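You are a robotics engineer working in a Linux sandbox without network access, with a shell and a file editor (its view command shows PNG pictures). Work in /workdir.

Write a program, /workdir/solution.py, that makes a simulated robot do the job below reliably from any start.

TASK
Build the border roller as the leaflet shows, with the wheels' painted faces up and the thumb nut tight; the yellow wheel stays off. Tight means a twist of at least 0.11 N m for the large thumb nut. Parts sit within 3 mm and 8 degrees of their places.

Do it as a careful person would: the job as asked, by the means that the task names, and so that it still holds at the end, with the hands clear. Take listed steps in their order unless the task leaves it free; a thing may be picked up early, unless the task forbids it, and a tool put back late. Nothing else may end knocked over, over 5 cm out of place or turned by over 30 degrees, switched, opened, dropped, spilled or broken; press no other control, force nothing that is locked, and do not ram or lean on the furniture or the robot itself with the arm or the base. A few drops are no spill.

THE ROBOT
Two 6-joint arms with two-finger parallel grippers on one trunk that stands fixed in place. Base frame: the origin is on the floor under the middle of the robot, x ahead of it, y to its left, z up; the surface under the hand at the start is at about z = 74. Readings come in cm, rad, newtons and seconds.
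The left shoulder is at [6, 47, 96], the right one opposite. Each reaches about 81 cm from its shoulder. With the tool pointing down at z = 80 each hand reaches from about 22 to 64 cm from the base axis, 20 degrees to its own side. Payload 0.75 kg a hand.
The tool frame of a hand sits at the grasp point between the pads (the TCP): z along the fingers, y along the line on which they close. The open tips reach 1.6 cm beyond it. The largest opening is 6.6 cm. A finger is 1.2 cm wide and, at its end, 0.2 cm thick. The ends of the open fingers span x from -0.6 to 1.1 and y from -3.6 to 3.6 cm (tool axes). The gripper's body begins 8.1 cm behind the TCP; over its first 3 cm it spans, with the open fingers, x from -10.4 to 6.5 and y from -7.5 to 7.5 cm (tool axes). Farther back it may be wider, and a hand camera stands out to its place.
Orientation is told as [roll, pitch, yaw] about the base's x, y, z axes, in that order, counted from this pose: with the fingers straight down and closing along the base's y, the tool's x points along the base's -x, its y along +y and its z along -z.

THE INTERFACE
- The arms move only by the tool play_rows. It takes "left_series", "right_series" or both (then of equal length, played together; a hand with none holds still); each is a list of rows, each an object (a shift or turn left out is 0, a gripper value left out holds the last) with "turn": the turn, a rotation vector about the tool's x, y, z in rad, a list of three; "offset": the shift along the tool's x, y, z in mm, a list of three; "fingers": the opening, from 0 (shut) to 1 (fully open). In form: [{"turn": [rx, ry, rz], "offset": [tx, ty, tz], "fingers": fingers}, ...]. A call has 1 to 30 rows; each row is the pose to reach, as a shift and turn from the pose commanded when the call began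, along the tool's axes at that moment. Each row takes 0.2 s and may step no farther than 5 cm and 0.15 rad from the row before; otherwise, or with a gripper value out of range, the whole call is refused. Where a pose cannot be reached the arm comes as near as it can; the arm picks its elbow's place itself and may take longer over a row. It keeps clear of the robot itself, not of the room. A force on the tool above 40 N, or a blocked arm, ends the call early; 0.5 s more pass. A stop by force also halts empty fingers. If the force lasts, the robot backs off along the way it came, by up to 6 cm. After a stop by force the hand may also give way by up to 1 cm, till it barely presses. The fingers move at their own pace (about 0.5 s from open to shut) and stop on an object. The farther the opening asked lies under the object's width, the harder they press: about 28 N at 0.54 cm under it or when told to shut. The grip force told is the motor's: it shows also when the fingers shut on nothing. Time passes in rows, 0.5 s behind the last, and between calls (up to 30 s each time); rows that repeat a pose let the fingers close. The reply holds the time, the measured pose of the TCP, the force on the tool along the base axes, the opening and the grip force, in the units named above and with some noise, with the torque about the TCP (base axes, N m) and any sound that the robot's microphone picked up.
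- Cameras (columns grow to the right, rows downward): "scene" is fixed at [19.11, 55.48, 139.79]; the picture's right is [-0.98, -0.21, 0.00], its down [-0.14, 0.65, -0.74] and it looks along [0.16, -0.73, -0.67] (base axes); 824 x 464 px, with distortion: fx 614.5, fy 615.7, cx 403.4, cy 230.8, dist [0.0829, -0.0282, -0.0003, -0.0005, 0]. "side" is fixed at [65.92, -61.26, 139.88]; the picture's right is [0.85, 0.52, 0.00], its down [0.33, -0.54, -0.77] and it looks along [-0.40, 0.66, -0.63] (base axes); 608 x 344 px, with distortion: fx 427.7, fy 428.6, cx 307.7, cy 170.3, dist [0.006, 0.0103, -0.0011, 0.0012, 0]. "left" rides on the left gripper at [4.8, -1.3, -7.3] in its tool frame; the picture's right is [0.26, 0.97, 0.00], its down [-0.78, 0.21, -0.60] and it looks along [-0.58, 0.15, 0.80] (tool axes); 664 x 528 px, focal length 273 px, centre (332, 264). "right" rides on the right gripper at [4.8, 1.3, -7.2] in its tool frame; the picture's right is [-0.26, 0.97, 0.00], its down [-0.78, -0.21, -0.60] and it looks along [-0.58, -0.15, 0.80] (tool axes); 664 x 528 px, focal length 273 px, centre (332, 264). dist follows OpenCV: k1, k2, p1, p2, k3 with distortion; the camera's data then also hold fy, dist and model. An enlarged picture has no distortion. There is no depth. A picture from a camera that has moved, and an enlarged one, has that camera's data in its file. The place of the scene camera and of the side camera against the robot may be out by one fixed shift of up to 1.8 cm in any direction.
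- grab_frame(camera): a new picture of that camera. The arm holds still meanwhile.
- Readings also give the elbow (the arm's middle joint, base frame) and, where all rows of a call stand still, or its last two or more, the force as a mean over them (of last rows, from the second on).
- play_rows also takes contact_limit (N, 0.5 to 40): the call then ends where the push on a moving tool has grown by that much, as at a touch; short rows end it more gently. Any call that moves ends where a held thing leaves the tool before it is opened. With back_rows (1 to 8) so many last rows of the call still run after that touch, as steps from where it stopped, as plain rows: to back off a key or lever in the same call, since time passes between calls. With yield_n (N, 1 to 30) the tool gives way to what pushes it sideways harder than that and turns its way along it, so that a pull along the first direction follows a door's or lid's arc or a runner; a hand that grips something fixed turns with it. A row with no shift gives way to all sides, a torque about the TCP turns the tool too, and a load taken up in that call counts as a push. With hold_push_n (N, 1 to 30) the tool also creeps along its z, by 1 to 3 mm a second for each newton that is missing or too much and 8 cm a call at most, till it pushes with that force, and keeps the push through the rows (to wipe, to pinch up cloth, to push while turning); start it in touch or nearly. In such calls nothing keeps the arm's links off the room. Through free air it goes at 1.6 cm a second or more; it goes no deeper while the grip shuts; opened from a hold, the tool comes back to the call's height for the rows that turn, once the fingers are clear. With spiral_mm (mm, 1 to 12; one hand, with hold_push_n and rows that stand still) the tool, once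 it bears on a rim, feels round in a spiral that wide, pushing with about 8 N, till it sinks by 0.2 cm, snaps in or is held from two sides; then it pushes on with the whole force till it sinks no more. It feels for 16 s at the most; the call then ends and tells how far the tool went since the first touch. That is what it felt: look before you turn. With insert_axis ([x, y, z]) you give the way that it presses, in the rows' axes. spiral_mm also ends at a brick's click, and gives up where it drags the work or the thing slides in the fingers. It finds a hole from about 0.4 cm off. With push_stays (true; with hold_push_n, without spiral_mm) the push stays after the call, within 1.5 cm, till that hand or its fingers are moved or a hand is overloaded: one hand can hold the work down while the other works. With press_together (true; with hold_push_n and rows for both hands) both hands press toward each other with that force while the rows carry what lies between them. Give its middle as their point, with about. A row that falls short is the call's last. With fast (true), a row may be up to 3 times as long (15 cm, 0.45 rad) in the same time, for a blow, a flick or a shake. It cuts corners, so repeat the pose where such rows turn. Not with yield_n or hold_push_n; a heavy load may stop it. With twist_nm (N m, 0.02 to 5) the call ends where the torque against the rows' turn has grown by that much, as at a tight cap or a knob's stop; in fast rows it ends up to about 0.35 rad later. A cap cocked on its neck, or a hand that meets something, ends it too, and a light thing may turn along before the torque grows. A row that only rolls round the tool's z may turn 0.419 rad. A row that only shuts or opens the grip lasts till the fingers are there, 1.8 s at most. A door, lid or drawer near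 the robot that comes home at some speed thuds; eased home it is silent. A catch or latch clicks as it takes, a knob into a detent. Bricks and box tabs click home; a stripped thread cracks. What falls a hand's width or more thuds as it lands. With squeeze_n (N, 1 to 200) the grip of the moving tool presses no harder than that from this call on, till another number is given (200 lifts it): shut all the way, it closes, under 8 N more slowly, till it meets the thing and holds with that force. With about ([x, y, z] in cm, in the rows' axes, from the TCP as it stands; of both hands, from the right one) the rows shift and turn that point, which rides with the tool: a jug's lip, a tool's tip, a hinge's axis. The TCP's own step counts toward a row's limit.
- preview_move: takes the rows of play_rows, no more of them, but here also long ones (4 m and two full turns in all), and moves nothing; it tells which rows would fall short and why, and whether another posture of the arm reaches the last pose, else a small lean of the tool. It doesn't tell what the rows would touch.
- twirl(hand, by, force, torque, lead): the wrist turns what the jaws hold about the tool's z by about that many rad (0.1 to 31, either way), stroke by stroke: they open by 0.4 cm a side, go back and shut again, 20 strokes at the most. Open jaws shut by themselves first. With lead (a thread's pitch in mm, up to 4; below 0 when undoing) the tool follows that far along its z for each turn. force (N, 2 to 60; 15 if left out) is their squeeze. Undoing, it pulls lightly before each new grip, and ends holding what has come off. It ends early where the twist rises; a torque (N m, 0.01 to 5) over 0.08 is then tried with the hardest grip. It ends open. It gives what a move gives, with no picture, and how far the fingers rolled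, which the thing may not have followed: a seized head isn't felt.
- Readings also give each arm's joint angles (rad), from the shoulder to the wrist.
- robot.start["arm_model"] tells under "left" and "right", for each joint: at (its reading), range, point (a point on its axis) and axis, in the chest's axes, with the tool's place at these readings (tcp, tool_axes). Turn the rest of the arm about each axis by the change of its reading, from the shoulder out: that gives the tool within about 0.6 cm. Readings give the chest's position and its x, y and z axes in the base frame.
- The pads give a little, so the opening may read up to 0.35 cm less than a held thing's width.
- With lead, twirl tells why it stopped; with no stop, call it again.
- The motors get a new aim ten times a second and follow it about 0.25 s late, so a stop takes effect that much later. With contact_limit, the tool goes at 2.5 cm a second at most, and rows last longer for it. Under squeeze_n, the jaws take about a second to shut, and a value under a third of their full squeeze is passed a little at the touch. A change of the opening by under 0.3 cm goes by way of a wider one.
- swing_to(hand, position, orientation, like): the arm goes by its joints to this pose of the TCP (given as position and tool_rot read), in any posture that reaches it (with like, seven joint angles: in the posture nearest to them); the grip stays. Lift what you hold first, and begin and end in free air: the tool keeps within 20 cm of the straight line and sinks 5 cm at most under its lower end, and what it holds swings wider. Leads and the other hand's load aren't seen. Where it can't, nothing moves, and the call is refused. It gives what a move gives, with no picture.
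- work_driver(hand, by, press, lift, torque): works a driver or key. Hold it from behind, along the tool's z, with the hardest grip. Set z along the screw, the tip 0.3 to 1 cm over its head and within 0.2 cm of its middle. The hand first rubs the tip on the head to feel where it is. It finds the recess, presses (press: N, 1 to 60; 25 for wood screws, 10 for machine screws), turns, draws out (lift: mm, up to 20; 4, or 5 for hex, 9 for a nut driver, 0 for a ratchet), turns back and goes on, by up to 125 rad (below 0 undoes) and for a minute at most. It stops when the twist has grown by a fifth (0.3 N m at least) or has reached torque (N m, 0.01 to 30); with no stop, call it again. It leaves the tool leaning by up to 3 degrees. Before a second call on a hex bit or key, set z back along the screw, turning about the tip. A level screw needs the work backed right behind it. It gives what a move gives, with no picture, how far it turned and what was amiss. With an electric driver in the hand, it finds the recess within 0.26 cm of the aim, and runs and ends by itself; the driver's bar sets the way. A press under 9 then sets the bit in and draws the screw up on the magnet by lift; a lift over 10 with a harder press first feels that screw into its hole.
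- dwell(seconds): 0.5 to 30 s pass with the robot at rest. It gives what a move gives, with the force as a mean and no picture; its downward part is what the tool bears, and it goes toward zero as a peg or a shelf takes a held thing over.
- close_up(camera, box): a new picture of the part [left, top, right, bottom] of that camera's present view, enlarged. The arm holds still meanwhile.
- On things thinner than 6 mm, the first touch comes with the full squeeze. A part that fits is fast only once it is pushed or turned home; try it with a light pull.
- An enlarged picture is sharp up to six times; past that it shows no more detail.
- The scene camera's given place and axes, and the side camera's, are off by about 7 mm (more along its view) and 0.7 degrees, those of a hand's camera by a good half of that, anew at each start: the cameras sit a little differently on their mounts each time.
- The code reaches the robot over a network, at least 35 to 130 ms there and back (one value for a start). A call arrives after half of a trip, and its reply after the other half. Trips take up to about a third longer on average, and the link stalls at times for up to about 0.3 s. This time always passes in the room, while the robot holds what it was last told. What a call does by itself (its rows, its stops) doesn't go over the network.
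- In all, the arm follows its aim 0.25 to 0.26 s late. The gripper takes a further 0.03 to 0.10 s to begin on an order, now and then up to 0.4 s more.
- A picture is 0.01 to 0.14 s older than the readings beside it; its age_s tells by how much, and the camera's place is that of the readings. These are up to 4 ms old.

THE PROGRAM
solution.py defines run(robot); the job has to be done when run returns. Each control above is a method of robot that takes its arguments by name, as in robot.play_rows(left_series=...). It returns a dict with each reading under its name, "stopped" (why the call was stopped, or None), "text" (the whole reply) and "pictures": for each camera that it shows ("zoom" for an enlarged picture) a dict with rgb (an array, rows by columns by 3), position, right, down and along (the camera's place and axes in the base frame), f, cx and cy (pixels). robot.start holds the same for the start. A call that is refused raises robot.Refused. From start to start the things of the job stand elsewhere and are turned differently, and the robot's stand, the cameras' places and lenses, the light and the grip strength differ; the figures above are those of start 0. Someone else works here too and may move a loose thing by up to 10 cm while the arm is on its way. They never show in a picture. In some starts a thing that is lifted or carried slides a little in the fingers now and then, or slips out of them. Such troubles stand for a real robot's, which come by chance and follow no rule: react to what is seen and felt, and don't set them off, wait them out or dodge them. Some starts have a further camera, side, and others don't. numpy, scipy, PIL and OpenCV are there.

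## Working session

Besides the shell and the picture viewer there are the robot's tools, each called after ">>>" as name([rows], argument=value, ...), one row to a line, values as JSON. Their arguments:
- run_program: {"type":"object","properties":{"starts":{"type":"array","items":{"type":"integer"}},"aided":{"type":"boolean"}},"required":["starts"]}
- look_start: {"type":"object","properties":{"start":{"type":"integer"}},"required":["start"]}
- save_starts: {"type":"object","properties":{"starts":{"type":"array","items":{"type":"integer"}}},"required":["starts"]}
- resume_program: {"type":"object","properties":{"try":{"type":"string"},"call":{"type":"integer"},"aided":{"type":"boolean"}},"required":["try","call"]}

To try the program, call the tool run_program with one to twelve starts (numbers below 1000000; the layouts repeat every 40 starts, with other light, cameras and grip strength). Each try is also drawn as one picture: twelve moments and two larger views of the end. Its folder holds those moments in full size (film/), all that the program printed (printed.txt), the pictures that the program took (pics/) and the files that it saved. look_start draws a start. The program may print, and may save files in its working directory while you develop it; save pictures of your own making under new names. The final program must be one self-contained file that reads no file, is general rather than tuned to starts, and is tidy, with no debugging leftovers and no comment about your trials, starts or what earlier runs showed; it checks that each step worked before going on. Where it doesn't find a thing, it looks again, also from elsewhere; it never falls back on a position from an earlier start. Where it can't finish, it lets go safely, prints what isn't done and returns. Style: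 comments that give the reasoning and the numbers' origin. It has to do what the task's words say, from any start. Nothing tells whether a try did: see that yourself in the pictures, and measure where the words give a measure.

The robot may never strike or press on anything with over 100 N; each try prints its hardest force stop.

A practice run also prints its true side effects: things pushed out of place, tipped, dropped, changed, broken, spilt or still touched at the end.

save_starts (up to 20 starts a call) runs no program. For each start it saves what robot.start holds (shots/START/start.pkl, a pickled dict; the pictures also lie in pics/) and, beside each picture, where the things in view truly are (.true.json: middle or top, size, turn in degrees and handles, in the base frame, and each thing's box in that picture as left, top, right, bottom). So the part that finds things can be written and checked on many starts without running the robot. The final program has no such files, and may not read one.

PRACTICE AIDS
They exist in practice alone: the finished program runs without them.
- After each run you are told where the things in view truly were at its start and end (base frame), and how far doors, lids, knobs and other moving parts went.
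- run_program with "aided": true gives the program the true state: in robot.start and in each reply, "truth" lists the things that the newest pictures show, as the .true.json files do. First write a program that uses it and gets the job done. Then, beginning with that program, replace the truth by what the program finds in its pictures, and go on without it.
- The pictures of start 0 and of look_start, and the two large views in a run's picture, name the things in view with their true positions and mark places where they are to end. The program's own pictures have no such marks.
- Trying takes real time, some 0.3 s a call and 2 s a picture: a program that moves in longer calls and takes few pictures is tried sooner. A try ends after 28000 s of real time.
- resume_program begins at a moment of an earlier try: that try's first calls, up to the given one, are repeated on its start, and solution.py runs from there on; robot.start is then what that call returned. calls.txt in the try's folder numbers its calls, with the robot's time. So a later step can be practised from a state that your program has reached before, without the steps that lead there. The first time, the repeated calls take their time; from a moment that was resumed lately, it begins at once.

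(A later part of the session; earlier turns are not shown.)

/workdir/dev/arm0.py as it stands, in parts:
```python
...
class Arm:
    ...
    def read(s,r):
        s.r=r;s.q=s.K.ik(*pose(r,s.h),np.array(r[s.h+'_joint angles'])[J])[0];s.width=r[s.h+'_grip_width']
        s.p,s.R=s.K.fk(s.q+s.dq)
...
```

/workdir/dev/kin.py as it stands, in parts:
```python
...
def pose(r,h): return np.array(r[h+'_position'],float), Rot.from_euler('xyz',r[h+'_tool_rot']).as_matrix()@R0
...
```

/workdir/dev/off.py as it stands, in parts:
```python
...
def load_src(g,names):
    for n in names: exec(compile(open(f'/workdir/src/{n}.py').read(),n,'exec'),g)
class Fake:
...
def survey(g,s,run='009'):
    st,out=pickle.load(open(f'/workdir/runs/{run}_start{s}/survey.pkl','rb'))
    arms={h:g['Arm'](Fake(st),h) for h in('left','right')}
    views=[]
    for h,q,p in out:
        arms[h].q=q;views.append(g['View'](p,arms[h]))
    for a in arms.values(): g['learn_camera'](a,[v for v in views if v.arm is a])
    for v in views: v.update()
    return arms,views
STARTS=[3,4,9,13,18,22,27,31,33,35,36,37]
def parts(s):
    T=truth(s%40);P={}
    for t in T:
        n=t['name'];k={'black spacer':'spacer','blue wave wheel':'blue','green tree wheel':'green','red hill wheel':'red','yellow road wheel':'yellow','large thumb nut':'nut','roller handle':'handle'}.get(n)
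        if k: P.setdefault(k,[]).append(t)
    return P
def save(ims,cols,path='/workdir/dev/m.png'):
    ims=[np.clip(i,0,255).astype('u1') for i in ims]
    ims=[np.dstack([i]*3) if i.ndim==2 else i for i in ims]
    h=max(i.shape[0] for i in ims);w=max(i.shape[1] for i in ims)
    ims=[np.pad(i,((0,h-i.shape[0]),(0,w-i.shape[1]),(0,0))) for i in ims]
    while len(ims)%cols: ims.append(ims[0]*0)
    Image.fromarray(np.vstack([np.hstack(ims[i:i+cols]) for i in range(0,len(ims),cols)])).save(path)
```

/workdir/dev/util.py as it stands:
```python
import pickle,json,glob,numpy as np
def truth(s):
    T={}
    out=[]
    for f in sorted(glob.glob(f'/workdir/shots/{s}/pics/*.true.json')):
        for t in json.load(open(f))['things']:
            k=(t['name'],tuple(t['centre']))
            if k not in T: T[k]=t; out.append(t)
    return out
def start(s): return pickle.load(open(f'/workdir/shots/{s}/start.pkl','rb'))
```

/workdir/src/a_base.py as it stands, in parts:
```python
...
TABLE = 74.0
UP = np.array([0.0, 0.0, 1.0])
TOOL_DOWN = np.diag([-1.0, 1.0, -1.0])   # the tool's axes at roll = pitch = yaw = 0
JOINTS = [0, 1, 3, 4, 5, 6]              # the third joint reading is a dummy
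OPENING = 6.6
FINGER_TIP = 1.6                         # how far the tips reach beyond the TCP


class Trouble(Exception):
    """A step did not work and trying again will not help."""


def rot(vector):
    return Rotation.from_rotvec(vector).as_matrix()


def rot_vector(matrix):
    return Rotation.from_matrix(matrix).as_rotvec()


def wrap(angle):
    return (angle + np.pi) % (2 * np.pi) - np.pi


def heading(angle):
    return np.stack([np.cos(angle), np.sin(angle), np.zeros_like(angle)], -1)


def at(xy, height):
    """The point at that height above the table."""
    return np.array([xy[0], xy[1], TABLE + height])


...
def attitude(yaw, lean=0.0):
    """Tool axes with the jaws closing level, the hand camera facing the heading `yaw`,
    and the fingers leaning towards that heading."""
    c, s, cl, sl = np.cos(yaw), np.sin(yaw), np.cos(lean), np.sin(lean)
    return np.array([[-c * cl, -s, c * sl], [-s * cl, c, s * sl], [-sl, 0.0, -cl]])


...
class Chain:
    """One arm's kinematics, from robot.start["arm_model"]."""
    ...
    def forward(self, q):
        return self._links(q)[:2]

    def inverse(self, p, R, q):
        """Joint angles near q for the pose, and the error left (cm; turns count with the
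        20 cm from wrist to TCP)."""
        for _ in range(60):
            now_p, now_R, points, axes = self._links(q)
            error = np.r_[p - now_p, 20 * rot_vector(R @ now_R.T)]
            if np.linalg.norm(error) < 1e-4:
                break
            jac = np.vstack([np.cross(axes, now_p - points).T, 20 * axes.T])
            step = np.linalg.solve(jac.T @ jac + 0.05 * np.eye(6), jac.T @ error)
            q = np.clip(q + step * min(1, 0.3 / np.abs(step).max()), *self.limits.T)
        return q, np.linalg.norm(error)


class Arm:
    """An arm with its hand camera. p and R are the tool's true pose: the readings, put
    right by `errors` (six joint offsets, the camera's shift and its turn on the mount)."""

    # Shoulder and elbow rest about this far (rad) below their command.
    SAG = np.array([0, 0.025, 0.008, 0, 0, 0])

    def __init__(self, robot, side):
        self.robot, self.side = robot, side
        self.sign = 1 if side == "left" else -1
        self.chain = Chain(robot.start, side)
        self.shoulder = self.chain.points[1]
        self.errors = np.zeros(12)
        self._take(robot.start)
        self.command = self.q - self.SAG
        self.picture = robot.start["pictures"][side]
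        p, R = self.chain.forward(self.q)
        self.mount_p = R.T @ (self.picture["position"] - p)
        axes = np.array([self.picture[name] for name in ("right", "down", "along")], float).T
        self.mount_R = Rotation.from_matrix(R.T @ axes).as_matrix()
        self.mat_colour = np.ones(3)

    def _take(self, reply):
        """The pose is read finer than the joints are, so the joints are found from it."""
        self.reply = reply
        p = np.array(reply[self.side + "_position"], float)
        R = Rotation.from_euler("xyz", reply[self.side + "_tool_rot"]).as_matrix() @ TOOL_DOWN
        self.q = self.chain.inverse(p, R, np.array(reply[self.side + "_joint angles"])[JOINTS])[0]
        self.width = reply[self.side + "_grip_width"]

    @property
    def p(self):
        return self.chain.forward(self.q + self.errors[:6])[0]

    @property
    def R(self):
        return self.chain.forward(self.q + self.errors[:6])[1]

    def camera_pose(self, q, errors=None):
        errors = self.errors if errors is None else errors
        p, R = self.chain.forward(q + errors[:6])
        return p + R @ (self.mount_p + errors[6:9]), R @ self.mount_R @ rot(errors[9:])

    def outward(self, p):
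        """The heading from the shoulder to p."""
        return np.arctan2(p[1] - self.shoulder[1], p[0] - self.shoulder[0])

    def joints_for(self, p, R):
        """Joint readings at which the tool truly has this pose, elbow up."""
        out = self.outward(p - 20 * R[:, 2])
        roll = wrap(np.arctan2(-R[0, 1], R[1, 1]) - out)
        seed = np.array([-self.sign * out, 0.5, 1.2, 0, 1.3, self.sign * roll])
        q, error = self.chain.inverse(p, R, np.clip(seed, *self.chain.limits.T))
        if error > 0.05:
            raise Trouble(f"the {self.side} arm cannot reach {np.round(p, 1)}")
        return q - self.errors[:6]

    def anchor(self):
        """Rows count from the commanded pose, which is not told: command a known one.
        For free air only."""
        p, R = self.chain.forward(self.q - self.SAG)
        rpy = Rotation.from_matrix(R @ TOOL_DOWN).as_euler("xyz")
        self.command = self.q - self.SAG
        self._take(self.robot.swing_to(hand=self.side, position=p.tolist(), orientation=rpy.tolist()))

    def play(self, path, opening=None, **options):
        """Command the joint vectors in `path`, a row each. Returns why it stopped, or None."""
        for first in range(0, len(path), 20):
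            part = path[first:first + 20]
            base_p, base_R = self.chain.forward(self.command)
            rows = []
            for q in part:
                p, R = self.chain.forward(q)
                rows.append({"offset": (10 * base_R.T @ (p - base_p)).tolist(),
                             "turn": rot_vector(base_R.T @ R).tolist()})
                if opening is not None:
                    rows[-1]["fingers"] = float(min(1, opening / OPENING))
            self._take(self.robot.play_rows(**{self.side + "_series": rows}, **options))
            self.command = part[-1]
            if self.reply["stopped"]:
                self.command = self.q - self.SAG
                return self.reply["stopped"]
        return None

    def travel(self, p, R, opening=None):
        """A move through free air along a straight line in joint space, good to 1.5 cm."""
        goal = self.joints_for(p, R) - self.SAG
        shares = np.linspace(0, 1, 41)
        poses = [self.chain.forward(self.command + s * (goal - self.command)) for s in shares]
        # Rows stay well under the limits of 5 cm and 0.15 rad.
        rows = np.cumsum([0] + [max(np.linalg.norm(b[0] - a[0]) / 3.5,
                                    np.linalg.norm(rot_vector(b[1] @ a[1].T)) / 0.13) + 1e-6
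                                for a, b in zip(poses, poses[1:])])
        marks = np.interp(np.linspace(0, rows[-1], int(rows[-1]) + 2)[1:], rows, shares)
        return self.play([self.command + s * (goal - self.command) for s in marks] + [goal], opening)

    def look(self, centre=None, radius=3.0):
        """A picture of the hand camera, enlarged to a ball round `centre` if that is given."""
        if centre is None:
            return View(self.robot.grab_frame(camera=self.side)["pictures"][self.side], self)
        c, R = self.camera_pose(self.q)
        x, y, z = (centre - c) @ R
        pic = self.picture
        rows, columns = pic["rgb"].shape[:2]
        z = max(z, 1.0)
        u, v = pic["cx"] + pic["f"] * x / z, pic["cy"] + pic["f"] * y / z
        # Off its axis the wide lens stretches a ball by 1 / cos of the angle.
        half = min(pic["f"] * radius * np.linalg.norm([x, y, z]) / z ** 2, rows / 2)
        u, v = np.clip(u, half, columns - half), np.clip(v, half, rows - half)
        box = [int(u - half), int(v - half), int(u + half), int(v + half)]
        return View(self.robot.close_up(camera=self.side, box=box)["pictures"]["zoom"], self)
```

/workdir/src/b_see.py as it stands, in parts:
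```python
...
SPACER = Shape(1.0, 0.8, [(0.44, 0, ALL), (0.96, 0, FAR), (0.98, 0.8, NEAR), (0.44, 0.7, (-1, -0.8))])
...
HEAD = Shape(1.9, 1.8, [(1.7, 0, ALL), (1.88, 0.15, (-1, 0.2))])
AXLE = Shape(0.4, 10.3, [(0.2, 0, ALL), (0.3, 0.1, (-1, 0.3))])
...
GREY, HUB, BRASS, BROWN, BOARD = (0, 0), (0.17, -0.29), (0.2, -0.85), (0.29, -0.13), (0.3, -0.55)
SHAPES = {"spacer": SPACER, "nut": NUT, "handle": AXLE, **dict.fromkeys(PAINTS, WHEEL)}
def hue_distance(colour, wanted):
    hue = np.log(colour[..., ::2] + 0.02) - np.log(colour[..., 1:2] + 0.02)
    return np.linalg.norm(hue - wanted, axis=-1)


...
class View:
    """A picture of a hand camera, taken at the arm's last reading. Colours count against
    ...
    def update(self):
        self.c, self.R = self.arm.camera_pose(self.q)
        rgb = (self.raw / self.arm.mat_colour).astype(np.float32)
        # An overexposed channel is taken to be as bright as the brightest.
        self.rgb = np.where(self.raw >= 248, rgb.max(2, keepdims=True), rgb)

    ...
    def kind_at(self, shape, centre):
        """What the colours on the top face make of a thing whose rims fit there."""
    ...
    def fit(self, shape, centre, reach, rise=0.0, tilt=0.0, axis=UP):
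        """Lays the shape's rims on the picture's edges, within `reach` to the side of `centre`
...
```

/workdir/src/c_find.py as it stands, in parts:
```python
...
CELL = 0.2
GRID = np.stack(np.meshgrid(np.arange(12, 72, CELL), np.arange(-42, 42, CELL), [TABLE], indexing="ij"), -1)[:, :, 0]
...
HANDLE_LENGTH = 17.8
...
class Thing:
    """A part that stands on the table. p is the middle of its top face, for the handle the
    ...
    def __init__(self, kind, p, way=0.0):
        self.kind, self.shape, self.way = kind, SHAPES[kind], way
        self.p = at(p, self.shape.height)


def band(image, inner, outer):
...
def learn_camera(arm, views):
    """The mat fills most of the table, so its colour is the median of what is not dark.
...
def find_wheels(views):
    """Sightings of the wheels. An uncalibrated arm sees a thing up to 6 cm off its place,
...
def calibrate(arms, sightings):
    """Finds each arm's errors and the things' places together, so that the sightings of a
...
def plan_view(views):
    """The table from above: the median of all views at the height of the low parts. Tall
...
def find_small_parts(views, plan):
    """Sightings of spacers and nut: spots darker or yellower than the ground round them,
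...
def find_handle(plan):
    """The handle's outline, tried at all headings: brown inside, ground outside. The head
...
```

```bash
cd /workdir; python3 - <<'E'
s=open('src/a_base.py').read()
i=s.index('class Arm:')
s=s[:i]+'''class Arm:
    """An arm with its hand camera. p and R are the tool's true pose: the readings, put
    right by `errors` (six joint offsets, the camera's shift and its turn on the mount)."""

    # Command minus reading of each joint after it has moved in its minus and in its plus
    # direction. Friction makes the two differ; gravity shifts both at shoulder and elbow.
    LAG = np.array([[-0.003, -0.048, -0.02, -0.002, -0.003, -0.002], [0.003, -0.008, 0.0, 0.002, 0.003, 0.002]])

    def __init__(self, robot, side):
        self.robot, self.side = robot, side
        self.sign = 1 if side == "left" else -1
        self.chain = Chain(robot.start, side)
        self.shoulder = self.chain.points[1]
        self.errors = np.zeros(12)
        self.lag = self.LAG.copy()
        self._take(robot.start)
        self.command = self.q + self.LAG.mean(0)
        self.picture = robot.start["pictures"][side]
        p, R = self.chain.forward(self.q)
        axes = np.array([self.picture[name] for name in ("right", "down", "along")], float).T
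        self.mount_p = R.T @ (self.picture["position"] - p)
        self.mount_R = Rotation.from_matrix(R.T @ axes).as_matrix()
        self.mat_colour = np.ones(3)
        self.clear = None      # where in its picture the open fingers leave the view free

    def _take(self, reply):
        """The pose is read finer than the joints are, so the joints are found from it."""
        self.reply = reply
        p = np.array(reply[self.side + "_position"], float)
        R = Rotation.from_euler("xyz", reply[self.side + "_tool_rot"]).as_matrix() @ TOOL_DOWN
        self.q = self.chain.inverse(p, R, np.array(reply[self.side + "_joint angles"])[JOINTS])[0]
        self.width = reply[self.side + "_grip_width"]

    @property
    def p(self):
        return self.chain.forward(self.q + self.errors[:6])[0]

    @property
    def R(self):
        return self.chain.forward(self.q + self.errors[:6])[1]

    def camera_pose(self, q, errors=None):
        errors = self.errors if errors is None else errors
        p, R = self.chain.forward(q + errors[:6])
        return p + R @ (self.mount_p + errors[6:9]), R @ self.mount_R @ rot(errors[9:])

    def outward(self, p):
        """The heading from the shoulder to p."""
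        return np.arctan2(p[..., 1] - self.shoulder[1], p[..., 0] - self.shoulder[0])

    def roll(self, p, R):
        """About how far the wrist is rolled in that pose."""
        return wrap(np.arctan2(-R[..., 0, 1], R[..., 1, 1]) - self.outward(p - WRIST * R[..., 2]))

    def joints_for(self, p, R):
        """Joint readings at which the tool truly has this pose, elbow up."""
        seed = np.array([-self.sign * self.outward(p - WRIST * R[:, 2]), 0.5, 1.2, 0, 1.3, self.sign * self.roll(p, R)])
        q, error = self.chain.inverse(p, R, np.clip(seed, *self.chain.limits.T))
        if error > 0.05:
            raise Trouble(f"the {self.side} arm cannot reach {np.round(p, 1)}")
        return q - self.errors[:6]

    def anchor(self):
        """Rows count from the commanded pose, which is not told: command a known one.
        For free air only."""
        self.command = self.q + self.LAG.mean(0)
        p, R = self.chain.forward(self.command)
        rpy = Rotation.from_matrix(R @ TOOL_DOWN).as_euler("xyz")
        self._take(self.robot.swing_to(hand=self.side, position=p.tolist(), orientation=rpy.tolist()))

    def play(self, path, opening=None, **options):
        """Commands the joint vectors in `path`, with rows put in between to stay well under
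        the limits of 5 cm and 0.15 rad a row."""
        poses, before = [], self.command
        for q in path:
            (p, R), (last_p, last_R) = self.chain.forward(q), self.chain.forward(before)
            count = int(max(np.linalg.norm(p - last_p) / 4, np.linalg.norm(rot_vector(R @ last_R.T)) / 0.135)) + 1
            poses += [before + (q - before) * (step + 1) / count for step in range(count)]
            before = q
        for first in range(0, len(poses), 25):
            part = poses[first:first + 25]
            base_p, base_R = self.chain.forward(self.command)
            rows = []
            for q in part:
                p, R = self.chain.forward(q)
                rows.append({"offset": (10 * base_R.T @ (p - base_p)).tolist(),
                             "turn": rot_vector(base_R.T @ R).tolist()})
                if opening is not None:
                    rows[-1]["fingers"] = float(min(1, opening / OPENING))
            q0 = self.q #DEV
            self._take(self.robot.play_rows(**{self.side + "_series": rows}, **options))
            self.command = part[-1]
            LOG.append((self.side, q0, self.q, self.command, len(rows), self.reply["clock"], self.reply[self.side + "_ft_force"], self.width)) #DEV
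            if self.reply["stopped"]:
                say("STOPPED", self.reply["text"]) #DEV
                self.command = self.q + self.LAG.mean(0)
                raise Setback(f"the {self.side} arm was stopped: {self.reply['stopped']}")

    def follow(self, goals, opening=None, learn=True):
        """Takes the joints through `goals`. Each is commanded ahead by its lag for the way
        it goes, and in free air that lag is learnt anew from where the joint comes to rest."""
        path, before, lag, way = [], self.q, self.command - self.q, np.zeros(6)
        for goal in goals:
            way = np.where(np.abs(goal - before) > 3e-4, np.sign(goal - before), way)
            lag = np.where(way > 0, self.lag[1], np.where(way < 0, self.lag[0], lag))
            path.append(goal + lag)
            before = goal
        self.play(path + path[-1:], opening)
        if learn:
            seen = np.clip(self.command - self.q, self.LAG[0] - 0.02, self.LAG[1] + 0.02)
            self.lag += 0.7 * (seen - self.lag) * np.array([way < 0, way > 0])

    def move(self, p, R=None, pace=2.5, opening=None, learn=True):
        """The TCP goes to p along a straight line, at `pace` cm a row."""
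        from_p, from_R = self.p, self.R
        turn = np.zeros(3) if R is None else rot_vector(R @ from_R.T)
        count = int(max(np.linalg.norm(p - from_p) / pace, np.linalg.norm(turn) / 0.1)) + 1
        q, goals = self.q + self.errors[:6], []
        for share in np.arange(1, count + 1) / count:
            q = self.chain.inverse(from_p + share * (p - from_p), rot(share * turn) @ from_R, q)[0]
            goals.append(q - self.errors[:6])
        self.follow(goals, opening, learn)
        if self.verbose: say("     move to", p - TABLE * UP, "err mm", 10 * (self.p - p), "deg", 57.3 * rot_vector(self.R @ (rot(turn) @ from_R).T), "F", self.reply[self.side + "_ft_force"], "w", self.width) #DEV
    verbose = True #DEV

    def travel(self, p, R, opening=None):
        """A long move through free air, straight in joint space but never below its ends."""
        goal = self.joints_for(p, R)
        count = int(max(np.linalg.norm(p - self.p) / 3, np.abs(goal - self.q).max() / 0.11)) + 1
        goals = []
        for share in np.arange(1, count + 1) / count:
            q = self.q + share * (goal - self.q) + self.errors[:6]
            via_p, via_R = self.chain.forward(q)
            via_p[2] = max(via_p[2], self.p[2] + share * (p[2] - self.p[2]))
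            goals.append(self.chain.inverse(via_p, via_R, q)[0] - self.errors[:6])
        self.follow(goals, opening)
        if self.verbose: say("     travel to", p - TABLE * UP, "err mm", 10 * (self.p - p), "deg", 57.3 * rot_vector(self.R @ R.T), "w", self.width) #DEV

    def jaws(self, opening, **options):
        self.play([self.command] * 3, opening, **options)

    def look(self, centre=None, radius=3.0):
        """A picture of the hand camera, enlarged to a ball round `centre` if that is given."""
        if centre is None:
            return View(self.robot.grab_frame(camera=self.side)["pictures"][self.side], self)
        c, R = self.camera_pose(self.q)
        x, y, z = (centre - c) @ R
        pic = self.picture
        rows, columns = pic["rgb"].shape[:2]
        z = max(z, 1.0)
        u, v = pic["cx"] + pic["f"] * x / z, pic["cy"] + pic["f"] * y / z
        # Off its axis the wide lens stretches a ball by 1 / cos of the angle.
        half = min(pic["f"] * radius * np.linalg.norm([x, y, z]) / z ** 2, rows / 2)
        u, v = np.clip(u, half, columns - half), np.clip(v, half, rows - half)
        box = [int(u - half), int(v - half), int(u + half), int(v + half)]
        return View(self.robot.close_up(camera=self.side, box=box)["pictures"]["zoom"], self)
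'''
s=s.replace('''class Trouble(Exception):
    """A step did not work and trying again will not help."""
''','''class Trouble(Exception):
    """The job cannot go on."""


class Setback(Exception):
    """A step did not work; the things have to be looked at afresh."""
''')
s=s.replace('''FINGER_TIP = 1.6                         # how far the tips reach beyond the TCP
''','''FINGER_TIP = 1.6                         # how far the tips reach beyond the TCP
WRIST = 20.0                             # how far the wrist lies behind it
import pickle, time #DEV
np.set_printoptions(precision=2, suppress=True, linewidth=200) #DEV
LOG = [] #DEV
def say(*a): print(f"[{LOG[-1][5] if LOG else 0:.0f}]", *a, flush=True) #DEV
''')
s=s.replace('''            error = np.r_[p - now_p, 20 * rot_vector(R @ now_R.T)]''','''            error = np.r_[p - now_p, WRIST * rot_vector(R @ now_R.T)]''').replace("20 * axes.T","WRIST * axes.T").replace('''(cm; turns count with the
        20 cm from wrist to TCP).''','''(turns count with the lever
        from wrist to TCP).''')
s=s.replace('''    return np.array([[-c * cl, -s, c * sl], [-s * cl, c, s * sl], [-sl, 0.0, -cl]])''','''    return np.array([[-c * cl, -s, c * sl], [-s * cl, c, s * sl], [-sl, 0.0, -cl]])''')
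open('src/a_base.py','w').write(s)
E
cat > src/d_plan.py <<'E'


# ---------------------------------------------------------------- room to move

REACH = 59.3            # shoulder to wrist; the arm is straight at 60.6
EASY_REACH = 55.5       # beyond this the elbow grows hard to set finely
TRAVEL_HEIGHT = 13.5    # of the fingertips: over the axle (10.3) and the globe segments (10.9)
YAWS = np.radians(np.arange(-180, 180, 15))
LEANS = np.radians([0, 10, 15, 20, 25, 30, 35, 40, -10, -20, -28])

# The underside of the gripper's body, from the task's figures, then the hand camera and the wrist.
BODY = np.array([(x, y, -8.1) for x in np.linspace(-10.4, 6.5, 8) for y in np.linspace(-7.5, 7.5, 7)
                 if x > -6 or abs(y) < 3]
                + [(x, y, -6.6) for x in (3.5, 6.3) for y in (-2.8, 0, 2.8)]
                + [(x, 0, -13) for x in (-10.4, 6.5)]
                + [(x, y, -19) for x, y in ((5, 0), (-5, 0), (0, 5), (0, -5))])


def finger_points(opening):
    """The outer edges of the fingers, which widen from their tips to the body."""
    return np.array([(x * (0.8 + 0.15 * back), y * (opening / 2 + 0.3 + 0.38 * back), FINGER_TIP - back)
                     for back in (0, 1.6, 3.5, 5.5, 7.5) for x in (-1, 1) for y in (-1, 1)])


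def jaw_opening(shape):
    """0.8 cm of air on each side of the thing, as far as the jaws go."""
    return min(OPENING, 2 * shape.radius + 1.6)


def grip_offset(shape, R):
    """From the middle of a thing's top face to the TCP that grips it with these tool axes.
    The tips' lowest corner stays clear of what the thing stands on; the axle is gripped on
    its plain shank."""
    sine, cosine = np.abs(R[..., 2, 0]), -R[..., 2, 2]
    tips = (6.0 if shape is AXLE else 0.15 if shape is SPACER else 0.3) + 0.6 * sine
    crossing = tips + (0.35 if shape is SPACER else 0.6)    # where the tool's axis meets the thing's
    along = (crossing - tips) / cosine - FINGER_TIP
    return (crossing - shape.height)[..., None] * UP + along[..., None] * R[..., 2]


class Room:
    """What stands round the work, as far as the hands can meet it."""

    def __init__(self, plan, things):
        mat = (hue_distance(plan, GREY) < 0.15) & (plan.mean(2) > 0.55)
        # The drying board is the long wooden thing to the right of the parts.
        right_end = min(thing.p[1] - thing.shape.radius for thing in things)
        wood = (hue_distance(plan, BOARD) < 0.25) & (plan.mean(2) > 0.5)
        rows = GRID[0, (wood.sum(0) * CELL > 15) & (GRID[0, :, 1] < right_end), 1]
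        self.board = rows.max() if len(rows) else right_end - 3
        # The leaflet's white foot is not always told from the mat, so it is taken to
        # begin right behind the farthest thing.
        self.leaflet = max(self.outline(thing)[:, 0].max() for thing in things) + 6
        labels = ndimage.label(ndimage.binary_opening(mat, iterations=3))[0]
        mat = labels == np.bincount(labels[labels > 0]).argmax()
        mat = ndimage.binary_fill_holes(mat) & (GRID[..., 0] < self.leaflet) & (GRID[..., 1] > self.board)
        self.inland = ndimage.distance_transform_edt(np.pad(mat, 1))[1:-1, 1:-1] * CELL

    @staticmethod
    def outline(thing):
        """The middle of a round part, or points along the handle."""
        steps = np.linspace(0, HANDLE_LENGTH - 1.5, 9) if thing.kind == "handle" else np.zeros(1)
        return thing.p + steps[:, None] * heading(thing.way)

    def clearance(self, points, things):
        """How far points are from things and surroundings, the table aside. Leaflet and globe
        segments lean away by 36 and 13 degrees; the robot's own platform juts over the table."""
        x, y, height = points[..., 0], points[..., 1], points[..., 2] - TABLE
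        gaps = [(self.leaflet - x) * 0.81 + height * 0.59,
                np.maximum(y - self.board + 0.23 * height, height - 11.5),
                np.maximum(x - 17.5, height - 9.3)]
        for thing in things:
            away = np.linalg.norm(points[..., None, :2] - self.outline(thing)[:, :2], axis=-1)
            if thing.kind == "handle":
                gaps += [np.maximum(away.min(-1) - HEAD.radius, height - HEAD.height),
                         np.maximum(away[..., 0] - thing.girth, height - AXLE.height)]
            else:
                gaps.append(np.maximum(away[..., 0] - thing.shape.radius, height - thing.shape.height))
        return np.min(gaps, axis=0)

    def free(self, points, things):
        """How far points on the table are from the things and from the mat's edge."""
        cells = np.clip(np.rint((points[..., :2] - GRID[0, 0, :2]) / CELL).astype(int), 0, np.array(GRID.shape[:2]) - 1)
        level = np.concatenate([points[..., :2], np.full_like(points[..., :1], TABLE)], -1)
        gaps = [self.inland[cells[..., 0], cells[..., 1]], level[..., 0] - 17.5]
        for thing in things:
            radius = max(HEAD.radius, thing.girth) if thing.kind == "handle" else thing.shape.radius
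            gaps.append(np.linalg.norm(level[..., None, :2] - self.outline(thing)[:, :2], axis=-1).min(-1) - radius)
        return np.min(gaps, axis=0)

    def cost(self, arm, p, R, opening, things):
        """How awkward poses are: a stretched arm, a rolled wrist, little room for the hand.
        It includes rising from there to the travel height; impossible poses cost 1000 or more."""
        wrist = p - WRIST * R[..., 2] - arm.shoulder
        raised = wrist + (TABLE + TRAVEL_HEIGHT + 3 - p[..., 2:]) * UP
        stretch = np.maximum(np.linalg.norm(wrist, axis=-1), np.linalg.norm(raised, axis=-1))
        roll = np.abs(arm.roll(p, R))
        body = p[..., None, :] + BODY @ np.swapaxes(R, -1, -2)
        body_gap = np.minimum(self.clearance(body, things), body[..., 2] - TABLE + 0.5).min(-1)
        finger_gap = self.clearance(p[..., None, :] + finger_points(opening) @ np.swapaxes(R, -1, -2), things).min(-1)
        return (np.maximum(stretch - EASY_REACH, 0) ** 2 + 0.3 * roll ** 2
                + 2 * np.maximum(2.5 - body_gap, 0) ** 2 + 10 * np.maximum(1.0 - finger_gap, 0) ** 2
                + 1000 * ((stretch > REACH) | (roll > 2.85) | (body_gap < 0.3) | (finger_gap < -0.2)))

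    def grips(self, arm, shape, tops, things):
        """The cost of gripping a shape whose top is at `tops`, by lean and yaw."""
        R = ATTITUDES
        return self.cost(arm, tops[..., None, None, :] + grip_offset(shape, R), R, jaw_opening(shape), things)


ATTITUDES = np.array([[attitude(yaw, lean) for yaw in YAWS] for lean in LEANS])
E
python3 - <<'E'
s=open('/workdir/src/c_find.py').read()
s=s.replace("""        self.p = at(p, self.shape.height)
""","""        self.p = at(p, self.shape.height)
        self.girth = self.shape.radius    # for the handle, of the axle with what is on it
""")
open('/workdir/src/c_find.py','w').write(s)
E
cat > dev/t12.py <<'E'
from off import *
load_src(globals(),['a_base','b_see','c_find','d_plan'])
ims=[];W={}
for s in STARTS:
    arms,views=survey(globals(),s);A=list(arms.values())
    S=calibrate(A,find_wheels(views))
    for v in views: v.update()
    S=calibrate(A,S+find_small_parts(views,plan_view(views)))
    for v in views: v.update()
    plan=plan_view(views);things=list(dict.fromkeys(x.thing for x in S))+[find_handle(plan)]
    room=Room(plan,things);im=plan*150;im[...,1]+=60*(room.free(GRID,things)>2);im[...,0]+=80*(np.abs(room.clearance(GRID,[]))<.15);ims.append(im[::-1,::-1])
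    W[s]=(plan,[(t.kind,t.p,t.way) for t in things],[a.errors for a in A])
    o=[]
    for t in things:
        if t.kind=='yellow': continue
        C=np.array([room.grips(a,t.shape,t.p,[u for u in things if u is not t]) for a in A])+(np.degrees(LEANS)[:,None]/10)**2
        k=np.unravel_index(C.argmin(),C.shape);o.append(f'{t.kind}:{"LR"[k[0]]}{np.degrees(LEANS[k[1]]):.0f}/{np.degrees(YAWS[k[2]]):.0f}({C.min():.0f})')
    print(s,round(room.board,1),round(room.leaflet,1),*o)
save(ims,4);pickle.dump(W,open('worlds.pkl','wb'))
E
cd dev; python3 t12.py
```

```text
3 -23.2 56.8 blue:L0/-30(0) green:R-10/0(1) red:L0/0(0) spacer:R-10/90(3) spacer:R10/-180(3) spacer:L15/30(3) nut:L15/-45(2) handle:L0/-30(0)
4 -36.4 62.0 blue:L0/-45(0) green:R0/0(0) red:R10/60(1) spacer:R0/30(0) spacer:L0/-45(0) spacer:L0/-60(0) nut:R0/45(0) handle:R10/45(1)
9 -17.3 68.1 blue:L0/-30(0) green:R25/-15(13) red:L10/-15(1) spacer:L25/-60(8) spacer:L0/-45(0) spacer:L0/-15(0) nut:L0/-45(0) handle:L20/-30(6)
13 -25.8 61.4 blue:L10/-30(1) green:R0/90(0) red:L20/-45(4) spacer:L0/-45(0) spacer:L0/-45(0) spacer:R-10/90(1) nut:L0/-75(0) handle:L0/-60(0)
18 -32.4 52.6 blue:R20/75(5) green:L0/0(0) red:L0/-45(0) spacer:R15/-180(5) spacer:R-10/90(1) spacer:R0/75(0) nut:L0/-45(0) handle:R0/60(0)
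22 -34.2 53.7 blue:R25/75(8) green:R0/90(0) red:L0/-90(0) spacer:L10/-180(4) spacer:L0/-30(0) spacer:L10/-45(2) nut:L0/-45(0) handle:R10/60(1)
27 -33.4 54.1 blue:R0/45(0) green:R0/90(0) red:L-10/0(2) spacer:R0/0(0) spacer:L10/-75(5) spacer:L20/-60(4) nut:R10/-180(7) handle:L0/-60(0)
31 -28.2 55.7 blue:L-10/0(1) green:L0/-45(0) red:L0/-30(0) spacer:R0/30(0) spacer:L10/-180(4) spacer:L-10/0(1) nut:L20/-45(4) handle:R0/60(0)
33 -26.0 68.9 blue:L10/-30(1) green:R-10/90(1) red:L0/-30(0) spacer:R0/45(0) spacer:R0/15(1) spacer:R40/30(17) nut:R0/60(0) handle:L0/-45(0)
35 -35.8 66.3 blue:L0/-60(0) green:R0/0(0) red:L25/-45(6) spacer:R0/45(0) spacer:R0/30(0) spacer:R0/30(0) nut:R-10/90(1) handle:R35/45(14)
36 -28.0 54.4 blue:L15/-30(5) green:R0/45(0) red:L0/-45(0) spacer:R15/-180(5) spacer:R0/45(0) spacer:L10/-180(11) nut:R10/-180(6) handle:L0/-60(0)
37 -18.4 67.7 blue:L10/-30(1) green:R0/45(0) red:L10/-15(1) spacer:L0/-30(0) spacer:L0/-15(0) spacer:L20/-30(11) nut:L0/-30(0) handle:L10/-30(1)
```

View /workdir/dev/m.png

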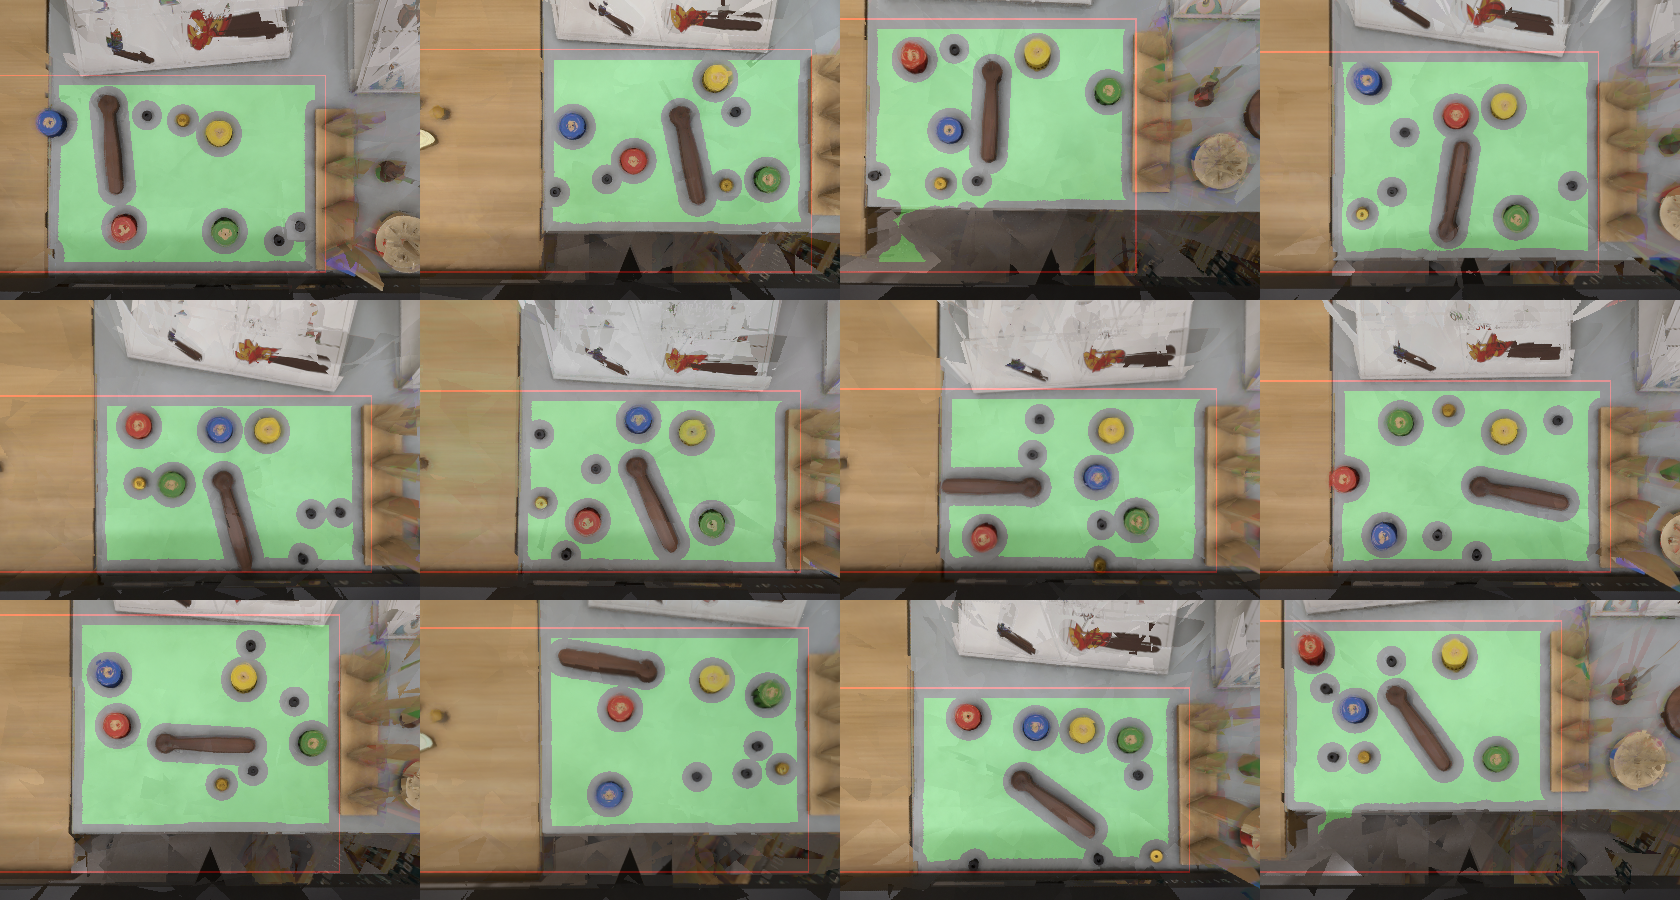

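```bash
cd /workdir; python3 - <<'E'
s=open('src/d_plan.py').read()
i=s.index('    def __init__(self, plan, things):');j=s.index('    @staticmethod')
s=s[:i]+'''    def __init__(self, plan, things):
        x, y = GRID[:, 0, 0], GRID[0, :, 1]
        places = np.vstack([self.outline(thing) for thing in things])
        # The leaflet's white foot is not surely told from the mat, so it is taken to begin
        # right behind the farthest thing. The drying board is the wood to the right.
        self.leaflet = places[:, 0].max() + 4
        wood = (hue_distance(plan, BOARD) < 0.3).sum(0) * CELL > 15
        right_end = places[:, 1].min()
        self.board = min(right_end - 3, 1 + max(y[wood & (y < right_end)], default=right_end))
        mat = (hue_distance(plan, GREY) < 0.15) & (plan.mean(2) > 0.6)
        self.left = y[mat[(x > places[:, 0].min()) & (x < self.leaflet)].mean(0) > 0.6].max()
        self.near = max(PLATFORM, x[mat[:, (y > self.board) & (y < self.left)].mean(1) > 0.6].min())

'''+s[j:]
i=s.index('        cells = np.clip(np.rint');j=s.index('        for thing in things:\n            radius = max(')
s=s[:i]+'''        x, y = points[..., 0], points[..., 1]
        gaps = [x - self.near, self.leaflet - x, y - self.board, self.left - y]
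'''+s[j:]
s=s.replace("np.linalg.norm(level[..., None, :2]","np.linalg.norm(points[..., None, :2]").replace("np.maximum(x - 17.5, height - 9.3)","np.maximum(x - PLATFORM, height - 9.3)")
s=s.replace("YAWS = ","PLATFORM = 17.5         # the front edge of the robot's platform, 9.3 above the table\nYAWS = ",1)
s=s.replace("""Leaflet and globe
        segments lean away by 36 and 13 degrees; the robot's own platform juts over the table.\"\"\"""","""Leaflet and globe
        segments lean away by 36 and 13 degrees.\"\"\"""")
s=s.replace("TRAVEL_HEIGHT + 3 - p","TRAVEL_HEIGHT + FINGER_TIP - p")
open('src/d_plan.py','w').write(s)
E
cat > src/e_job.py <<'E'


# ---------------------------------------------------------------- the job

ORDER = ["spacer", "blue", "spacer", "green", "spacer", "red", "nut"]    # from the leaflet

# Survey poses of the left hand (x, y, height above the table, yaw, lean), mirrored for the
# right. Together they see all that the arms reach, and they differ enough in every joint to
# tell the joint offsets apart.
SURVEY = [(32, 20, 30, 0.0, -0.35), (46, 22, 28, 0.0, -0.3), (42, 12, 21, 1.6, -0.15),
          (36, 3, 20, -0.3, 0.15), (28, 20, 20, -1.0, 0.0), (46, 12, 20, -2.0, -0.2),
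          (44, 8, 19, -3.0, -0.35), (30, 22, 22, -2.8, -0.2)]
PARK = (27, 30, 32)

HOLD_AT = 14.5          # how far from the axle the second hand holds the handle
HOLD_LEANS = np.radians([20, 28, 36])
LEAN_COST = (np.degrees(LEANS) / 10) ** 2
RELAY_COST = 8.0        # of setting a part down on the way, in the units of Room.cost


def cheapest(costs):
    return np.unravel_index(np.argmin(costs), costs.shape)


def view_offset(arm):
    """Where the axle's tip lies in the tool's frame when the camera looks straight down on
    it: well clear of a wheel in the fingers, and 2.5 cm beyond their tips."""
    return np.array([4.3, -1.2 * arm.sign, FINGER_TIP + 2.5])


class Job:
    def __init__(self, robot):
        self.robot = robot
        self.arms = [Arm(robot, "left"), Arm(robot, "right")]
        self.busy = list(self.arms)     # the arms that are not parked
        self.parts, self.handle, self.room = [], None, None
        self.built = 0                  # how much of ORDER is on the axle
        self.sightings = []

    def others(self, *without):
        return [thing for thing in self.parts + [self.handle] if thing not in without]

    def other_arm(self, arm):
        return self.arms[arm is self.arms[0]]

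    def stack_height(self, count):
        return HEAD.height + sum(SHAPES[kind].height for kind in ORDER[:count])

    # ---- getting about

    def rise(self, arm):
        lack = TABLE + TRAVEL_HEIGHT + FINGER_TIP - arm.p[2]
        if lack > 1:
            arm.move(arm.p + lack * UP)

    def park(self, arm):
        self.rise(arm)
        p = at((PARK[0], arm.sign * PARK[1]), PARK[2])
        arm.travel(p, attitude(arm.outward(p)))
        self.busy.remove(arm)

    def go_over(self, arm, p, R, opening=None, alone=True):
        """Brings the hand over p at the travel height, or to p if that is higher."""
        if alone and self.other_arm(arm) in self.busy:
            self.park(self.other_arm(arm))
        if arm not in self.busy:
            self.busy.append(arm)
        self.rise(arm)
        arm.travel(at(p, max(p[2] - TABLE, TRAVEL_HEIGHT + FINGER_TIP)), R, opening)

    # ---- looking

    def survey(self, attempt=0):
        """Looks the table over with both hands, calibrates them and finds all things."""
        views = []
        for arm in self.arms:
            for x, y, height, yaw, lean in SURVEY:
                p = at((x - 2 * attempt, arm.sign * (y + 3 * attempt)), height + 2 * attempt)
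                self.go_over(arm, p, attitude(arm.sign * (yaw + 0.2 * attempt), lean), OPENING)
                views.append(arm.look())
            if arm.clear is None:
                learn_camera(arm, views[-len(SURVEY):])
        pickle.dump((self.robot.start, [(v.arm.side, v.q, dict(rgb=v.raw, f=v.f, cx=v.middle[0], cy=v.middle[1])) for v in views]), open("survey.pkl", "wb")) #DEV
        seen = []
        for find in (find_wheels, lambda views: find_small_parts(views, plan_view(views))):
            for view in views:
                view.update()
            new = find(views)
            self.sightings = calibrate(self.arms, self.sightings + new)
            seen += [s for s in new if any(s is kept for kept in self.sightings)]
        for view in views:
            view.update()
        plan = plan_view(views)
        self.handle = find_handle(plan)
        self.parts = list(dict.fromkeys(s.thing for s in seen))
        self.room = self.room or Room(plan, self.others())
        say("survey", [(t.kind, t.p[:2].round(1).tolist()) for t in self.others()], np.degrees(self.handle.way), find_handle.score, calibrate.rms, vars(self.room)) #DEV
        for a in self.arms: say("  errors", a.errors[:6] * 57.3, a.errors[6:9] * 10, a.errors[9:] * 57.3) #DEV

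    def find_part(self, arm, part, reach):
        """Looks whether the part is still within `reach` of its place, and notes where."""
        view = arm.look(part.p, part.shape.radius + reach + 0.5)
        centre, _, match = view.fit(part.shape, part.p, reach)
        say("  find", part.kind, 10 * (centre - part.p), round(match, 2), view.kind_at(part.shape, centre)) #DEV
        if match < 0.45 or view.kind_at(part.shape, centre) != part.kind:
            raise Setback(f"the {part.kind} part is not where it was")
        part.p = centre

    def find_axle(self, arm, R, opening=None, alone=True):
        """Looks down the axle: finds the top of the stack, and from there the tip."""
        handle = self.handle
        p = handle.p - R @ view_offset(arm)
        self.go_over(arm, p + UP, R, opening, alone)
        arm.move(p, R)
        top = SHAPES[ORDER[self.built - 1]] if self.built else HEAD
        view = arm.look(handle.p, 2.2)
        face, _, face_match = view.fit(top._replace(rims=top.rims[1:]), at(handle.p, self.stack_height(self.built)), 1.5)
        tip, _, tip_match = view.fit(AXLE, at(face, AXLE.height), 0.3)
        say("  axle", 10 * (face - handle.p)[:2], round(face_match, 2), 10 * (tip - handle.p)[:2], round(tip_match, 2)) #DEV
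        if face_match < 0.3 or tip_match < 0.3:
            raise Setback("the axle with its stack is not where it was")
        handle.p = tip

    def find_in_hand(self, arm, shape, expected):
        """The middle of the held part's top face and its axis, in the tool's frame."""
        centre, axis = arm.p + arm.R @ expected[0], arm.R @ expected[1]
        view = arm.look(centre, shape.radius + 0.9)
        centre, axis, match = view.fit(shape, centre, 0.7, 0.6, 0.3, axis)
        found = arm.R.T @ (centre - arm.p), arm.R.T @ axis
        say("  in hand", 10 * (found[0] - expected[0]), 57.3 * (found[1] - expected[1]), round(match, 2), "at", found[0], "w", arm.width) #DEV
        if match < 0.5:
            raise Setback("the part is not in the fingers")
        return found

    # ---- handling

    def pick(self, arm, thing, R):
        """Grips the thing. Returns its top's middle and its axis in the tool's frame."""
        say("PICK", thing.kind, thing.p, arm.side, np.degrees(np.arctan2(-R[0, 1], R[1, 1])).round(), np.degrees(np.arcsin(-R[2, 0])).round()) #DEV
        shape, offset = thing.shape, grip_offset(thing.shape, R)
        if thing is self.handle:
            self.find_axle(arm, R, jaw_opening(shape))
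            arm.move(thing.p + offset + 6 * UP, R)
        else:
            self.go_over(arm, thing.p + offset, R, jaw_opening(shape))
            self.find_part(arm, thing, 2.0)
            arm.move(thing.p + offset + 3.5 * UP, R)
            self.find_part(arm, thing, 0.8)
        for height in (1.8, 0.7, 0.0):
            arm.move(thing.p + offset + height * UP, R)
        hold = arm.R.T @ (thing.p - arm.p), arm.R.T @ UP
        arm.jaws(0)
        if abs(arm.width - 2 * shape.radius + 0.15) > 0.45:
            raise Setback(f"the fingers did not close on the {thing.kind} part")
        return hold

    def upright(self, hold, R):
        """The tool axes nearest to R with which the held part stands upright."""
        return rot(np.cross(R @ hold[1], UP)) @ R

    def bring(self, arm, hold, top, R, **options):
        """Moves the held thing's top to that point. Returns how far it is off."""
        arm.move(top - R @ hold[0], R, **options)
        return arm.p + arm.R @ hold[0] - top

    def let_go(self, arm, shape):
        arm.jaws(jaw_opening(shape))
        self.rise(arm)

    def thread(self, arm, part, hold, R):
        """Lowers a ring over the axle's tip and slides it down to the stack."""
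        say("THREAD", part.kind, np.degrees(np.arctan2(-R[0, 1], R[1, 1])).round()) #DEV
        shape = part.shape
        self.find_axle(arm, self.upright(hold, R))
        hold = self.find_in_hand(arm, shape, hold)
        R = self.upright(hold, R)
        entry = self.handle.p + shape.height * UP
        for height in (2.2, 1.3, 0.8, 0.4):
            self.bring(arm, hold, entry + height * UP, R)
        seat = at(entry, self.stack_height(self.built + 1))
        for depth in (0.4, 1.2, 2.0):
            if entry[2] - depth > seat[2]:
                miss = self.bring(arm, hold, entry - depth * UP, R, pace=0.5, learn=False)
        arm.look() #DEV
        miss = self.bring(arm, hold, seat + 0.1 * UP, R, pace=1.5, learn=False)
        arm.look() #DEV
        self.let_go(arm, shape)
        self.parts.remove(part)
        self.built += 1
        self.handle.girth = max(self.handle.girth, shape.radius)
        self.find_axle(arm, R)

    def put(self, arm, thing, hold, spot, R, way=0.0):
        """Sets the held thing down with its middle at the spot."""
        say("PUT", thing.kind, spot[:2], np.degrees(np.arctan2(-R[0, 1], R[1, 1])).round()) #DEV
        R = self.upright(hold, R)
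        top = at(spot, thing.shape.height)
        self.go_over(arm, top - R @ hold[0], R)
        for height in (2.5, 0.8, -0.1):
            self.bring(arm, hold, top + height * UP, R, learn=height > 0)
        thing.p, thing.way = at(arm.p + arm.R @ hold[0], thing.shape.height), way
        self.let_go(arm, thing.shape)

    # ---- choosing how

    def thread_costs(self, arm, shape, things):
        """By lean and yaw: looking at the axle, and reaching the seat."""
        R, tip = ATTITUDES, self.handle.p
        seat = at(tip, self.stack_height(self.built + 1))
        return np.maximum(self.room.cost(arm, tip - R @ view_offset(arm), R, 0, []),
                          self.room.grips(arm, shape, seat, things))

    def next_ring(self):
        """Puts the next ring on the axle, or else brings it nearer."""
        kind, options = ORDER[self.built], []
        for part in self.parts:
            if part.kind == kind:
                for arm in self.arms:
                    picks = self.room.grips(arm, part.shape, part.p, self.others(part))
                    threads = self.thread_costs(arm, part.shape, self.others(part, self.handle))
                    costs = picks.min(1) + threads.min(1) + 2 * LEAN_COST
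                    lean = costs.argmin()
                    options.append((costs[lean], part, arm, ATTITUDES[lean, picks[lean].argmin()], ATTITUDES[lean, threads[lean].argmin()]))
        cost, part, arm, pick_R, thread_R = min(options, key=lambda option: option[0])
        say("cost", cost) #DEV
        hold = self.pick(arm, part, pick_R)
        self.rise(arm)
        hold = self.find_in_hand(arm, part.shape, hold)
        self.thread(arm, part, hold, thread_R)
E
cat > dev/run1.py <<'E'


def run(robot):
    job = Job(robot)
    try:
        for arm in job.arms: arm.anchor()
        job.survey()
        for _ in range(6): job.next_ring()
    except (Setback, Trouble) as e:
        say("FAILED", e)
    finally:
        pickle.dump(LOG, open("log.pkl", "wb"))
E
cat > dev/build.sh <<'E'
#!/bin/bash
# build.sh RUNFILE : dev build
cd /workdir; cat src/a_base.py src/b_see.py src/c_find.py src/d_plan.py src/e_job.py $@ > solution.py; python3 -c "import ast;ast.parse(open('solution.py').read())"
E
chmod +x dev/build.sh; dev/build.sh dev/run1.py
cat > dev/t13.py <<'E'
from off import *
import time
load_src(globals(),['a_base','b_see','c_find','d_plan','e_job'])
W=pickle.load(open('worlds.pkl','rb'))
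def world(s):
    plan,th,err=W[s];job=Job(Fake(start(s)));T=[Thing(*t) for t in th];job.parts=T[:-1];job.handle=T[-1];job.room=Room(plan,T);return job
if __name__=='__main__':
  for s in STARTS:
    job=world(s);print(s,{k:round(float(v),1) for k,v in vars(job.room).items()},[job.thread_costs(a,SPACER,job.parts).min(1)[:4].round() for a in job.arms])
    for a in job.arms:
        for x,y,h,yaw,lean in SURVEY:
            for t in (0,1,2): a.joints_for(at((x - 2 * t, a.sign * (y + 3 * t)), h + 2 * t),attitude(a.sign*(yaw+.2*t),lean))
E
cd dev; python3 t13.py
```

```text
3 {'leaflet': 54.8, 'board': -21.1, 'left': 31.8, 'near': 17.8} [array([1., 0., 0., 0.]), array([1694., 1635., 1571., 1481.])]
4 {'leaflet': 60.0, 'board': -35.0, 'left': 17.0, 'near': 25.6} [array([1285., 1248., 1209., 1156.]), array([5., 2., 0., 0.])]
9 {'leaflet': 66.1, 'board': -16.4, 'left': 36.4, 'near': 30.0} [array([1068., 1051., 1034., 1015.]), array([1542., 1492., 1434., 1355.])]
13 {'leaflet': 59.4, 'board': -24.8, 'left': 27.0, 'near': 20.4} [array([0., 0., 0., 0.]), array([2., 3., 0., 0.])]
18 {'leaflet': 50.6, 'board': -29.8, 'left': 22.4, 'near': 18.4} [array([1017.,    9.,    2.,    0.]), array([0., 0., 0., 0.])]
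22 {'leaflet': 51.7, 'board': -30.4, 'left': 22.0, 'near': 18.2} [array([1019.,   10.,    3.,    0.]), array([3., 1., 0., 0.])]
27 {'leaflet': 52.1, 'board': -30.4, 'left': 21.6, 'near': 18.8} [array([0., 0., 0., 0.]), array([1019.,   10.,    3.,    0.])]
31 {'leaflet': 53.7, 'board': -25.0, 'left': 27.4, 'near': 18.4} [array([10.,  4.,  0.,  0.]), array([0., 0., 0., 0.])]
33 {'leaflet': 66.9, 'board': -25.0, 'left': 27.4, 'near': 25.6} [array([1., 0., 0., 0.]), array([1164., 1136., 1107., 1070.])]
35 {'leaflet': 64.3, 'board': -34.8, 'left': 17.4, 'near': 25.4} [array([1317., 1281., 1236., 1179.]), array([1186., 1156., 1125., 1085.])]
36 {'leaflet': 52.4, 'board': -25.6, 'left': 27.0, 'near': 18.4} [array([0., 0., 0., 0.]), array([1038., 1026.,   13.,    3.])]
37 {'leaflet': 65.7, 'board': -15.8, 'left': 37.0, 'near': 29.6} [array([7., 3., 0., 0.]), array([1518., 1467., 1413., 1337.])]
```

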